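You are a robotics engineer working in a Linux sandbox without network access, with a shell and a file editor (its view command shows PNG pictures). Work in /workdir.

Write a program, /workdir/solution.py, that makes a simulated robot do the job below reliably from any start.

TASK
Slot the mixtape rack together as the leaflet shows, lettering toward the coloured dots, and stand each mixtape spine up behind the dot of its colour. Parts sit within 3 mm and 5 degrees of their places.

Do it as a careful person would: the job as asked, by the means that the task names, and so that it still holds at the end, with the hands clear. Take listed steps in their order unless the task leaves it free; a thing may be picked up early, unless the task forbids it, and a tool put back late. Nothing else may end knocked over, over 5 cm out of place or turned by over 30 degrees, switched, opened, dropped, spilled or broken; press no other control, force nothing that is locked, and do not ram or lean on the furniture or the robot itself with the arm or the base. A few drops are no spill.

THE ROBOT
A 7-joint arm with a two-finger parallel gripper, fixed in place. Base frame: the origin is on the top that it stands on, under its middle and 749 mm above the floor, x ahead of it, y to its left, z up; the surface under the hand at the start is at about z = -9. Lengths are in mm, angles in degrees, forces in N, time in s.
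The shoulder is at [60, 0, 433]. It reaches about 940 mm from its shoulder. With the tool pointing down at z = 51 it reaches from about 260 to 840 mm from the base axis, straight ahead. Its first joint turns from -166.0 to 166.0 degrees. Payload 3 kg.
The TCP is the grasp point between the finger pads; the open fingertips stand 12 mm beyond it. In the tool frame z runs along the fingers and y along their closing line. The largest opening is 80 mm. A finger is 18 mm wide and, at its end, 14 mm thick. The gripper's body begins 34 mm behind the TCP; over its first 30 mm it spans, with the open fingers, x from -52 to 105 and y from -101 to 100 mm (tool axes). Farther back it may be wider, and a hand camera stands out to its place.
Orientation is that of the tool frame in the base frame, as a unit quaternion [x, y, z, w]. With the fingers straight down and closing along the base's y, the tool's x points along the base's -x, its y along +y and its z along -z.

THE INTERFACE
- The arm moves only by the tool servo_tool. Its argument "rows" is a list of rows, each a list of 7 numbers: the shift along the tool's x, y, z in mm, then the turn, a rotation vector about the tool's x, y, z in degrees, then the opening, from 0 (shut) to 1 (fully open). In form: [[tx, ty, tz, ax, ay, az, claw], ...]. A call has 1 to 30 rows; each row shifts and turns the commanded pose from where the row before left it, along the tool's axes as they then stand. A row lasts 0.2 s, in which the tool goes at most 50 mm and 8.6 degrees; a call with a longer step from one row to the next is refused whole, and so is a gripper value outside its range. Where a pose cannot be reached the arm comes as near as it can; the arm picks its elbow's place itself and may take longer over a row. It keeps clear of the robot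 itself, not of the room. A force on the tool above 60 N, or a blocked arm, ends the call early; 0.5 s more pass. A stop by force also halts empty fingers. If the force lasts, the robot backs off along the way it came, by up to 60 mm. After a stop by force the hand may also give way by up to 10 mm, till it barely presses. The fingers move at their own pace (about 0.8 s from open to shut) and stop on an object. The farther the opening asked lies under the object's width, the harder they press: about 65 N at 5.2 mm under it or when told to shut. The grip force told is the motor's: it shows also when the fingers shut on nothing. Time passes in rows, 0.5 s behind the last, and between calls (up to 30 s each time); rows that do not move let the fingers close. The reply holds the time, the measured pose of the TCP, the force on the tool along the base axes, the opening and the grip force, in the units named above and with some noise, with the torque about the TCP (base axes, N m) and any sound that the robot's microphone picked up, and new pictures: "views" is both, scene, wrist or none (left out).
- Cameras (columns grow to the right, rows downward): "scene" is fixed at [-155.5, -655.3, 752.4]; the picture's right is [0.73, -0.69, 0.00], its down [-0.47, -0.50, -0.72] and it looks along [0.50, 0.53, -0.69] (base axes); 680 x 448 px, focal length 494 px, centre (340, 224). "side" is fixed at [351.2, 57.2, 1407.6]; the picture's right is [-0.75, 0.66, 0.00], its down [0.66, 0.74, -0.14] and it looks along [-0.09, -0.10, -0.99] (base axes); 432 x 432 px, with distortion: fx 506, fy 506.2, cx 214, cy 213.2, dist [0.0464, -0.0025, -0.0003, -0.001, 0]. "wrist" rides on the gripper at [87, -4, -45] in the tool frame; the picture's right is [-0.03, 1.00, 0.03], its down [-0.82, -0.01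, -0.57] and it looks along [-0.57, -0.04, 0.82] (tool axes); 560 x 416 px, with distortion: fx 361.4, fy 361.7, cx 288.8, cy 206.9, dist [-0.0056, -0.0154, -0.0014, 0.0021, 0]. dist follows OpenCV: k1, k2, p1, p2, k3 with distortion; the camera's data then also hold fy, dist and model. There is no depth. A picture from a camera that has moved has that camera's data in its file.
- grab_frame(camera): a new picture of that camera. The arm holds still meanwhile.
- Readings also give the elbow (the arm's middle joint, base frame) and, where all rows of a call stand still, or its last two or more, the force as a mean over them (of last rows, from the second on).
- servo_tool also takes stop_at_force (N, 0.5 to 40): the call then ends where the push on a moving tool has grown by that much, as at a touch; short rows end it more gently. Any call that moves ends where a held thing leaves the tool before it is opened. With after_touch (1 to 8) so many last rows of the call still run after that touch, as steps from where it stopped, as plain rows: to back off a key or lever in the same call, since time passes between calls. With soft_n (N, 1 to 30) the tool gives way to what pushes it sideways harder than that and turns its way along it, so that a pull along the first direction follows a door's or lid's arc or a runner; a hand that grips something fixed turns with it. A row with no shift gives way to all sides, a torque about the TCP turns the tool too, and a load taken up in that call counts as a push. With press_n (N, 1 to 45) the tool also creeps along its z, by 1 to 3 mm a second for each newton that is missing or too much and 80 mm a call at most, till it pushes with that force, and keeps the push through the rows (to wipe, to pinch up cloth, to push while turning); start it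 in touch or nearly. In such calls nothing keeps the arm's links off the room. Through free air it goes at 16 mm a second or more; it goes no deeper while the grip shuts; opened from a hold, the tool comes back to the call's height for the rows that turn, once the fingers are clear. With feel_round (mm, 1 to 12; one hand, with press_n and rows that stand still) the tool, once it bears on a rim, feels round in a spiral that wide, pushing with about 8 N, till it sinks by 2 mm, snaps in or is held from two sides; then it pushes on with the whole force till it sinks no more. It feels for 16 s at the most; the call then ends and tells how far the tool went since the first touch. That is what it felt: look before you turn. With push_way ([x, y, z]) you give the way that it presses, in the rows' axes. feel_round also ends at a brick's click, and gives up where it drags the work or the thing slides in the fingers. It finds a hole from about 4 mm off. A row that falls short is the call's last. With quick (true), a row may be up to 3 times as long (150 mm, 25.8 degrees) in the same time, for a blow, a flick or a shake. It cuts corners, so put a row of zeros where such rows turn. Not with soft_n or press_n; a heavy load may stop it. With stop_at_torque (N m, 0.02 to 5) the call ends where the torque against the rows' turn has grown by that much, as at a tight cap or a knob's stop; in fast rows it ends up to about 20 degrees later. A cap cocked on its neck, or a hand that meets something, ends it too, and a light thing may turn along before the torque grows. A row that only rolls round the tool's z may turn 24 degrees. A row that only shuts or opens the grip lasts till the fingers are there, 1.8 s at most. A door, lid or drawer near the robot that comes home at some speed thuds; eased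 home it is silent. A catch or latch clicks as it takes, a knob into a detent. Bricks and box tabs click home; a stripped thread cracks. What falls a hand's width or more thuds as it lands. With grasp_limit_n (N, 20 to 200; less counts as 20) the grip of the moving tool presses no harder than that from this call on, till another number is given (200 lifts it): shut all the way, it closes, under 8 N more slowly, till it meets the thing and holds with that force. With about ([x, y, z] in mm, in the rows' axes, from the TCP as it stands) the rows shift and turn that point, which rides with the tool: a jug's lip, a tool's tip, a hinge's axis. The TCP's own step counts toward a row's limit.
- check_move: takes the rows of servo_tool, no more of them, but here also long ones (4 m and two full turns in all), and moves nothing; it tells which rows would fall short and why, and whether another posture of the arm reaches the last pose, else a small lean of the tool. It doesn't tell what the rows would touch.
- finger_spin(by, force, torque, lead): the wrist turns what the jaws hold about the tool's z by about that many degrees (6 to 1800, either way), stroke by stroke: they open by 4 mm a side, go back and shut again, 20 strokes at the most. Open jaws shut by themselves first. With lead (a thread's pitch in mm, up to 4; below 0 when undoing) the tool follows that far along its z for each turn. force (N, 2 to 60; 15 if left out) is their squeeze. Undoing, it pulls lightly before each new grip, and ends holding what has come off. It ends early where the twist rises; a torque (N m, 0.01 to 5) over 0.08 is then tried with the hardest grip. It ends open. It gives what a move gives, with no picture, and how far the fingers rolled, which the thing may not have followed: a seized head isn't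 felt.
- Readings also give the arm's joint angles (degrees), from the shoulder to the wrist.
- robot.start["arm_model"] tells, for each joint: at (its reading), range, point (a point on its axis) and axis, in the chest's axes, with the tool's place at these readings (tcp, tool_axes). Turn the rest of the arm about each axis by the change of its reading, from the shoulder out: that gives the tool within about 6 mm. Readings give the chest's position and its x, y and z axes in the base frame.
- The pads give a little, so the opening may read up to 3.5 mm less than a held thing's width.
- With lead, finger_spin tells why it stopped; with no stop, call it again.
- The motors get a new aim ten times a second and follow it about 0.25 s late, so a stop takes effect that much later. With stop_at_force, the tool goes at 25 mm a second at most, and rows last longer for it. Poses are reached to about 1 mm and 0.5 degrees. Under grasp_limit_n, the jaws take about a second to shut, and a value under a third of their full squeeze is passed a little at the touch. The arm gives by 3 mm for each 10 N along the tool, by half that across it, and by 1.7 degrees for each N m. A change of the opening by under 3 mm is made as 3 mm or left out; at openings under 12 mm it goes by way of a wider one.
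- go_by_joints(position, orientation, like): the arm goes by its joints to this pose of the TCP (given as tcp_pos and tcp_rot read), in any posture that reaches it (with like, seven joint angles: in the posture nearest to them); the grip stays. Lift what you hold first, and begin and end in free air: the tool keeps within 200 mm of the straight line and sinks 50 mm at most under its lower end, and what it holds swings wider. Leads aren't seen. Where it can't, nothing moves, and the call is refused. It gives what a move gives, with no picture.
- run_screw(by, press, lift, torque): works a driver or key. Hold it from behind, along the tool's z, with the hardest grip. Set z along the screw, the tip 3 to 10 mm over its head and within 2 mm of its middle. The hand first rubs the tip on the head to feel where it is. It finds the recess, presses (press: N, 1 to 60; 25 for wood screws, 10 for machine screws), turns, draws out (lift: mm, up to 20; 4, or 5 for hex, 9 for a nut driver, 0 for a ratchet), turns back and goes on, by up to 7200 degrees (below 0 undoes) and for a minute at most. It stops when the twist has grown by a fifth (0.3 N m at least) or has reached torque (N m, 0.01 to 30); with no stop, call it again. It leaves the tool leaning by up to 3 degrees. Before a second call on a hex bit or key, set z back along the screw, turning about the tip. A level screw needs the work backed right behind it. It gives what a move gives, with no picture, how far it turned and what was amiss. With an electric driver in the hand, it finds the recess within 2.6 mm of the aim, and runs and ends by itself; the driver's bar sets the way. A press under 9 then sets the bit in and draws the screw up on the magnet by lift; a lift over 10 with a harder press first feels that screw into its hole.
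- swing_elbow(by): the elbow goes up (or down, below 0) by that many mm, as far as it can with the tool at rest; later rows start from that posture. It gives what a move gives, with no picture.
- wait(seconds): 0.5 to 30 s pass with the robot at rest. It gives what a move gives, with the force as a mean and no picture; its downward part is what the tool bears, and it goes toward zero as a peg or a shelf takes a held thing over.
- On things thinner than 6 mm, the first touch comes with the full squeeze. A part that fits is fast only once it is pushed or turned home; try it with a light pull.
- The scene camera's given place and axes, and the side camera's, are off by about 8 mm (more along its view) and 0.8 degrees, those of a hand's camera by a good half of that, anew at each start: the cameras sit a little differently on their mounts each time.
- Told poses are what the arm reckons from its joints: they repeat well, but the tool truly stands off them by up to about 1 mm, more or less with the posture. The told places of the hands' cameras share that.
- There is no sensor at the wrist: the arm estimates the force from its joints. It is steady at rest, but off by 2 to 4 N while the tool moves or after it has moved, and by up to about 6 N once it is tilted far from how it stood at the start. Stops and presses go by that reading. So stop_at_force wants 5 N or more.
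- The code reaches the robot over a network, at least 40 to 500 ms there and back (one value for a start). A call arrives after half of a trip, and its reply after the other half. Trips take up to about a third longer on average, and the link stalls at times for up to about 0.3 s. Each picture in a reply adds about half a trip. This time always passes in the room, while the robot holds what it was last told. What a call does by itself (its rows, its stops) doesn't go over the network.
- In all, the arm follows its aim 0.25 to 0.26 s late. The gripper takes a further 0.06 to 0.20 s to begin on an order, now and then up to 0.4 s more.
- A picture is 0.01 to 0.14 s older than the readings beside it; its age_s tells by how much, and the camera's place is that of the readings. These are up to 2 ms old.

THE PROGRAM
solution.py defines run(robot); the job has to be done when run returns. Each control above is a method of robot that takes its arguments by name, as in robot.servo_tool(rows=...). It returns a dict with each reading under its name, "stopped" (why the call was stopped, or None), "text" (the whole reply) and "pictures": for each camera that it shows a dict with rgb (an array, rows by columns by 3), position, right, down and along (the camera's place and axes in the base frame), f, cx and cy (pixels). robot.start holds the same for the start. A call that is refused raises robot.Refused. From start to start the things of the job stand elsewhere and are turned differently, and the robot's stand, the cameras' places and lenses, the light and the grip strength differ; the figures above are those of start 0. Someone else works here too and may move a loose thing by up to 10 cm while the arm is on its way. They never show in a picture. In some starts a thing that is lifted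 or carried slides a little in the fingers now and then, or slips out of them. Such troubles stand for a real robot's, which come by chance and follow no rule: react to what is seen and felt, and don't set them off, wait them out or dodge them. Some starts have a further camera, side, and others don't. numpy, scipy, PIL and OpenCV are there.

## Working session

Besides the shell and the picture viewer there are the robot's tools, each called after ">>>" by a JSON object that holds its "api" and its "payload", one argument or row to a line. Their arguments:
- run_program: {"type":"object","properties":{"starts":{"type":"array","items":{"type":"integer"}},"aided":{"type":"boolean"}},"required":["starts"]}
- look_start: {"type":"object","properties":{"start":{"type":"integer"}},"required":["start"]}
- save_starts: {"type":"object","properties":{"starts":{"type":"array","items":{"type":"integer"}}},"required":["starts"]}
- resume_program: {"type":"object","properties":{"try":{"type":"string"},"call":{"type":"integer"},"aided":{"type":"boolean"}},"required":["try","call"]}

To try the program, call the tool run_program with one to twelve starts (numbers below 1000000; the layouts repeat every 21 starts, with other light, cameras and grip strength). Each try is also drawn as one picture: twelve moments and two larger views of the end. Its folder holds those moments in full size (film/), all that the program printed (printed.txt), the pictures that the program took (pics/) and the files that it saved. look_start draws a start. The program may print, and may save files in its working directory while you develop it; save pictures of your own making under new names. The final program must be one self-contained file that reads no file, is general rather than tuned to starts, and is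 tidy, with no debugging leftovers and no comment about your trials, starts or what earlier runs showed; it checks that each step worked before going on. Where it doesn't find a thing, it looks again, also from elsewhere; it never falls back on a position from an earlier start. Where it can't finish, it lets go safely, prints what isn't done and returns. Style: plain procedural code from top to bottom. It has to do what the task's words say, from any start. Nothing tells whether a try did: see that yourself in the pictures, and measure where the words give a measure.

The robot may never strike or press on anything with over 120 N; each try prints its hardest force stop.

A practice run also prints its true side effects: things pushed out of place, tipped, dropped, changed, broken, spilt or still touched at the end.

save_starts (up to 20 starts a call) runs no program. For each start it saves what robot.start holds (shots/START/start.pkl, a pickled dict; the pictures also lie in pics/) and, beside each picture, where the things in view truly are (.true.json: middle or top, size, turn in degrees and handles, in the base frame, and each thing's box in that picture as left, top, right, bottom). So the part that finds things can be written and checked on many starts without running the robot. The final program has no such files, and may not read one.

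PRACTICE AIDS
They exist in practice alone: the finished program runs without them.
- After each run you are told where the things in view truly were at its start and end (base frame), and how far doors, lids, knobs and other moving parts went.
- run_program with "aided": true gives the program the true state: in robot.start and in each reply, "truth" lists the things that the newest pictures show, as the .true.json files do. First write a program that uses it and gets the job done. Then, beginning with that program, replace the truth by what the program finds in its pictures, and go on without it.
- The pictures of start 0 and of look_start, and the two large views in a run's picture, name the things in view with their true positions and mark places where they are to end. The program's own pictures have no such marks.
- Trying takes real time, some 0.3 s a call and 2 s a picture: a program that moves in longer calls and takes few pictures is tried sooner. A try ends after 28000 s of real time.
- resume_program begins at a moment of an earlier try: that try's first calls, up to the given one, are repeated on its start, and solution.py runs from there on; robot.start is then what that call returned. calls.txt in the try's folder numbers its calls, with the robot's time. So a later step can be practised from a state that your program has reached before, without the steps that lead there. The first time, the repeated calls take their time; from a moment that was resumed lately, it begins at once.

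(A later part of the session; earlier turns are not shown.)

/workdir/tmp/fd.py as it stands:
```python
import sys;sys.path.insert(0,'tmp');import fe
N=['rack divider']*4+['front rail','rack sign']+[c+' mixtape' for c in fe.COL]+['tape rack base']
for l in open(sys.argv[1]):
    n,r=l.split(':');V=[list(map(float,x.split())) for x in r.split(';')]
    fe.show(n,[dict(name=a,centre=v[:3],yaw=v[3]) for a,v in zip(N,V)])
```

```bash
cd /workdir && cat > tmp/e52.dat <<'E'
161: 328 144 39 -177;334 35 39 -177;339 -75 39 -177;345 -185 39 -177;277 -24 51 93;396 -17 83 -87;329 124 59 3;331 90 59 -176;332 55 60 3;334 14 59 4;336 -20 59 -176;338 -55 59 3;341 -96 59 3;342 -130 60 -177;345 -165 59 3;337 -20 20 -87
162: 312 16 36 166;285 -91 36 166;258 -198 36 166;232 -306 36 166;213 -130 49 76;330 -160 80 -104;307 -4 57 167;299 -37 57 -14;291 -71 57 166;281 -111 57 166;272 -145 57 166;263 -178 57 -14;254 -219 57 -15;245 -251 57 -14;237 -286 57 166;272 -145 17 -104
163: 404 506 42 172;390 403 42 172;376 299 42 172;361 196 42 172;326 359 54 82;439 343 83 -98;401 487 61 171;397 454 61 -8;393 422 61 173;387 383 61 -9;383 351 61 -8;378 319 61 -8;372 280 61 171;368 248 61 -9;363 216 61 -8;383 351 24 -98
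164: 320 45 38 174;309 -61 38 174;297 -167 38 174;285 -273 38 174;245 -108 50 84;360 -120 80 -96;318 25 58 -5;313 -8 58 -6;310 -41 58 174;306 -81 58 -6;303 -114 58 174;299 -147 58 -6;294 -186 58 -7;291 -220 58 -7;288 -253 58 173;303 -114 20 -96
165: 304 -16 35 179;301 -122 35 179;299 -228 35 179;297 -334 35 179;242 -174 47 89;358 -176 77 -91;304 -36 55 -1;304 -69 54 0;302 -102 55 -1;302 -142 55 0;301 -175 55 -1;300 -208 54 179;299 -248 54 178;299 -281 55 -1;297 -314 54 179;300 -175 17 -91
166: 300 53 34 -165;327 -52 34 -165;355 -156 34 -165;382 -261 34 -165;284 -119 46 105;398 -89 77 -75;305 33 54 16;314 1 54 15;322 -32 54 15;332 -71 54 16;341 -104 54 -165;350 -136 54 -165;360 -176 54 -166;368 -209 54 15;378 -241 54 -165;341 -104 16 -75
167: 308 -413 39 1;306 -305 39 1;305 -197 39 -179;304 -90 39 1;364 -250 51 -89;247 -252 82 91;308 -393 59 1;306 -359 59 -179;308 -325 59 1;307 -285 59 -179;306 -251 59 1;306 -218 59 -179;305 -177 59 0;304 -144 59 1;304 -110 59 1;306 -251 21 91
168: 335 49 34 169;316 -54 34 169;296 -158 34 169;277 -261 34 169;250 -95 45 80;362 -116 75 -100;331 29 53 -10;325 -3 53 -11;319 -35 53 -11;312 -74 53 -10;305 -106 53 170;299 -138 53 -10;292 -177 53 -10;286 -209 53 169;281 -242 53 169;306 -106 16 -100
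169: 293 -152 34 175;283 -258 34 175;273 -365 34 -5;263 -471 34 175;220 -306 46 84;336 -317 76 -95;290 -171 54 -6;288 -205 53 174;285 -238 54 175;280 -278 54 174;277 -311 53 -6;275 -345 53 175;271 -385 54 -6;267 -418 53 -5;264 -452 53 174;278 -312 16 -95
179: 292 -257 44 173;279 -365 44 173;265 -473 44 173;252 -580 44 173;213 -412 56 -97;330 -426 87 -97;289 -277 63 172;285 -311 64 174;281 -345 64 173;275 -385 64 172;272 -419 64 -8;267 -452 63 173;262 -493 64 172;259 -526 64 -7;254 -560 63 173;272 -419 25 -97
200: 292 -257 44 173;279 -365 44 173;265 -473 44 173;252 -581 44 173;214 -412 56 -97;331 -426 87 -97;289 -278 63 173;285 -311 64 174;281 -345 63 172;277 -385 65 172;272 -419 63 -7;267 -452 63 172;262 -493 64 173;258 -526 64 -7;254 -560 64 173;272 -419 25 -97
221: 291 -257 44 173;278 -364 44 173;265 -472 44 173;251 -580 44 173;213 -411 56 -97;330 -426 87 -97;289 -277 63 172;285 -312 64 174;281 -344 64 173;276 -385 64 173;271 -418 64 -7;268 -452 63 173;262 -492 64 173;259 -526 64 -7;253 -559 64 173;271 -418 25 -97
E
python3 tmp/fd.py tmp/e52.dat; cmp solution.py tmp/final_052.py && echo "tested file is in place"; grep -niE "open\(|pickle|truth|#dev|start [0-9]|trial|\bDEV\b" solution.py; python3 tmp/lint.py
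```

```text
161 yellow 1.3 [-0.8 -0.3  0.9] white 1.2 [ 0.8 -0.9 -0.1] yaw 1.0  
162 pink 1.4 [-0.4  1.1  0.8] green 1.2 [0.7 0.6 0.8] yaw 1.0  
163 white 1.2 [-1.1  0.5 -0.1] purple 1.0 [-1.  -0.  -0.1] yaw 1.0  
164 orange 1.5 [-1.5 -0.1  0.5] purple 1.3 [-0.9  0.8  0.5] yaw 1.0  
165 orange 1.5 [ 1.5  0.  -0.4] pink 1.3 [1.1 0.  0.6] yaw 1.0  
166 white 1.1 [ 1.  -0.   0.2] blue 0.8 [0.6 0.5 0.2] yaw 1.0  
167 yellow 1.3 [-1.2 -0.2  0.3] orange 1.2 [1.2 0.2 0.3] yaw 1.0  
168 teal 1.0 [-0.9 -0.2 -0.2] blue 1.0 [-0.9  0.1 -0.2] yaw 1.0  
169 red 1.6 [-1.2  0.9  0.5] teal 1.3 [-1.   0.6 -0.5] yaw 1.0  
179 blue 1.2 [-0.8  0.4 -0.8] green 1.2 [-1.1  0.1  0.2] yaw 1.0  
200 green 1.4 [0.8 0.4 1.1] blue 1.4 [-0.9  0.6 -0.9] yaw 1.0  
221 orange 1.6 [ 0.7 -1.4  0.2] blue 1.3 [ 1.  -0.1 -0.8] yaw 1.0  
tested file is in place
unused {'run'}
long []
```

View /workdir/runs/052_start161/film.png

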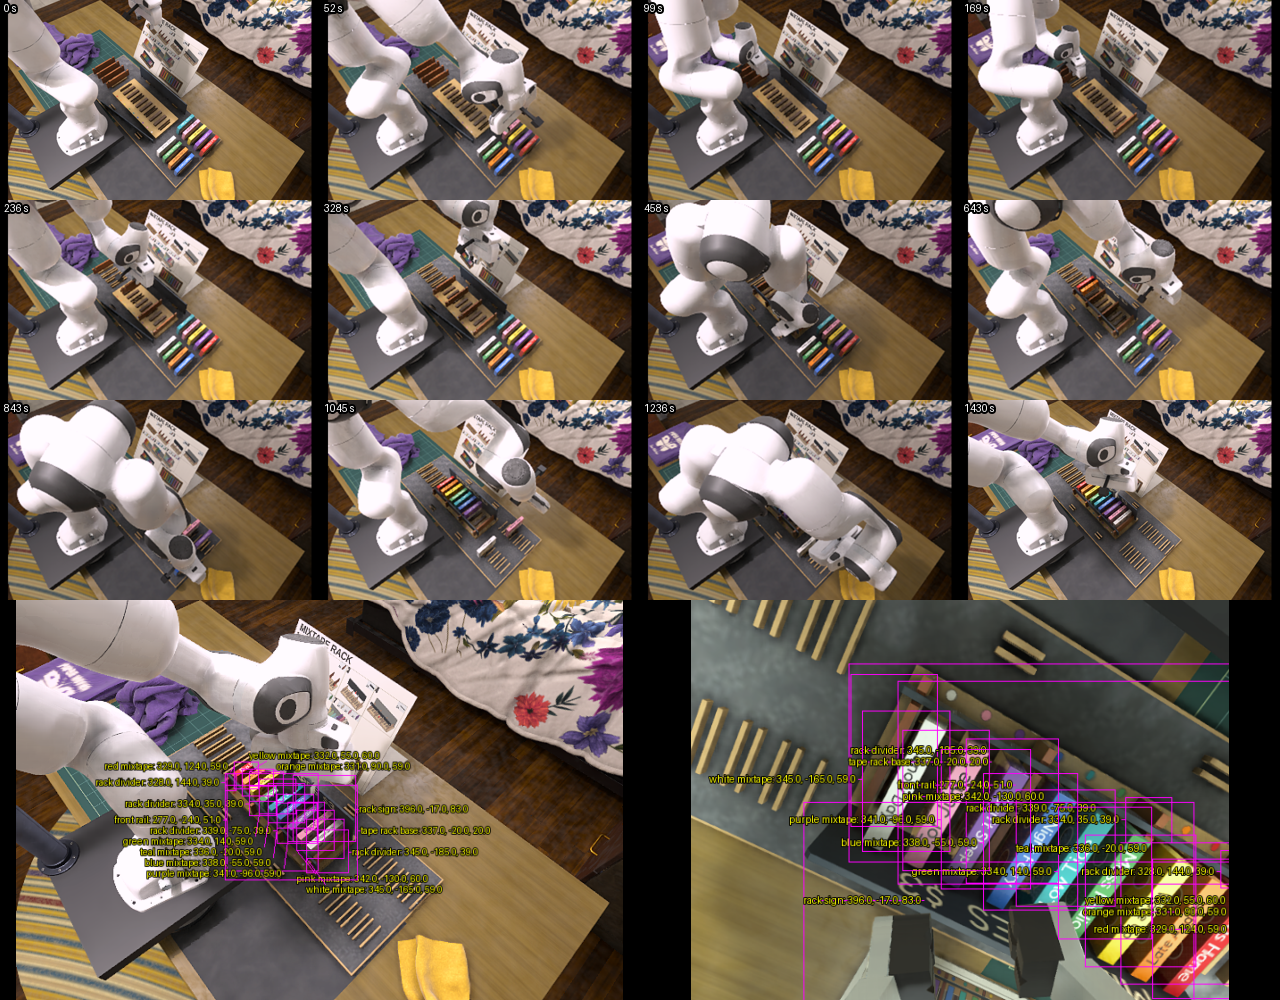

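```bash
cd /workdir && cmp solution.py tmp/final_052.py && echo "same as tested build" && python3 -c "import ast;ast.parse(open('solution.py').read());print('parses')" && wc -l solution.py && (grep -nE "open\(|np\.load|pickle|imread|imwrite|truth" solution.py || echo "no file access or truth use") && ls -d runs/052* 
```

```text
same as tested build
parses
2046 solution.py
no file access or truth use
runs/052_start161
runs/052_start162
runs/052_start163
runs/052_start164
runs/052_start165
runs/052_start166
runs/052_start167
runs/052_start168
runs/052_start169
runs/052_start179
runs/052_start200
runs/052_start221
```

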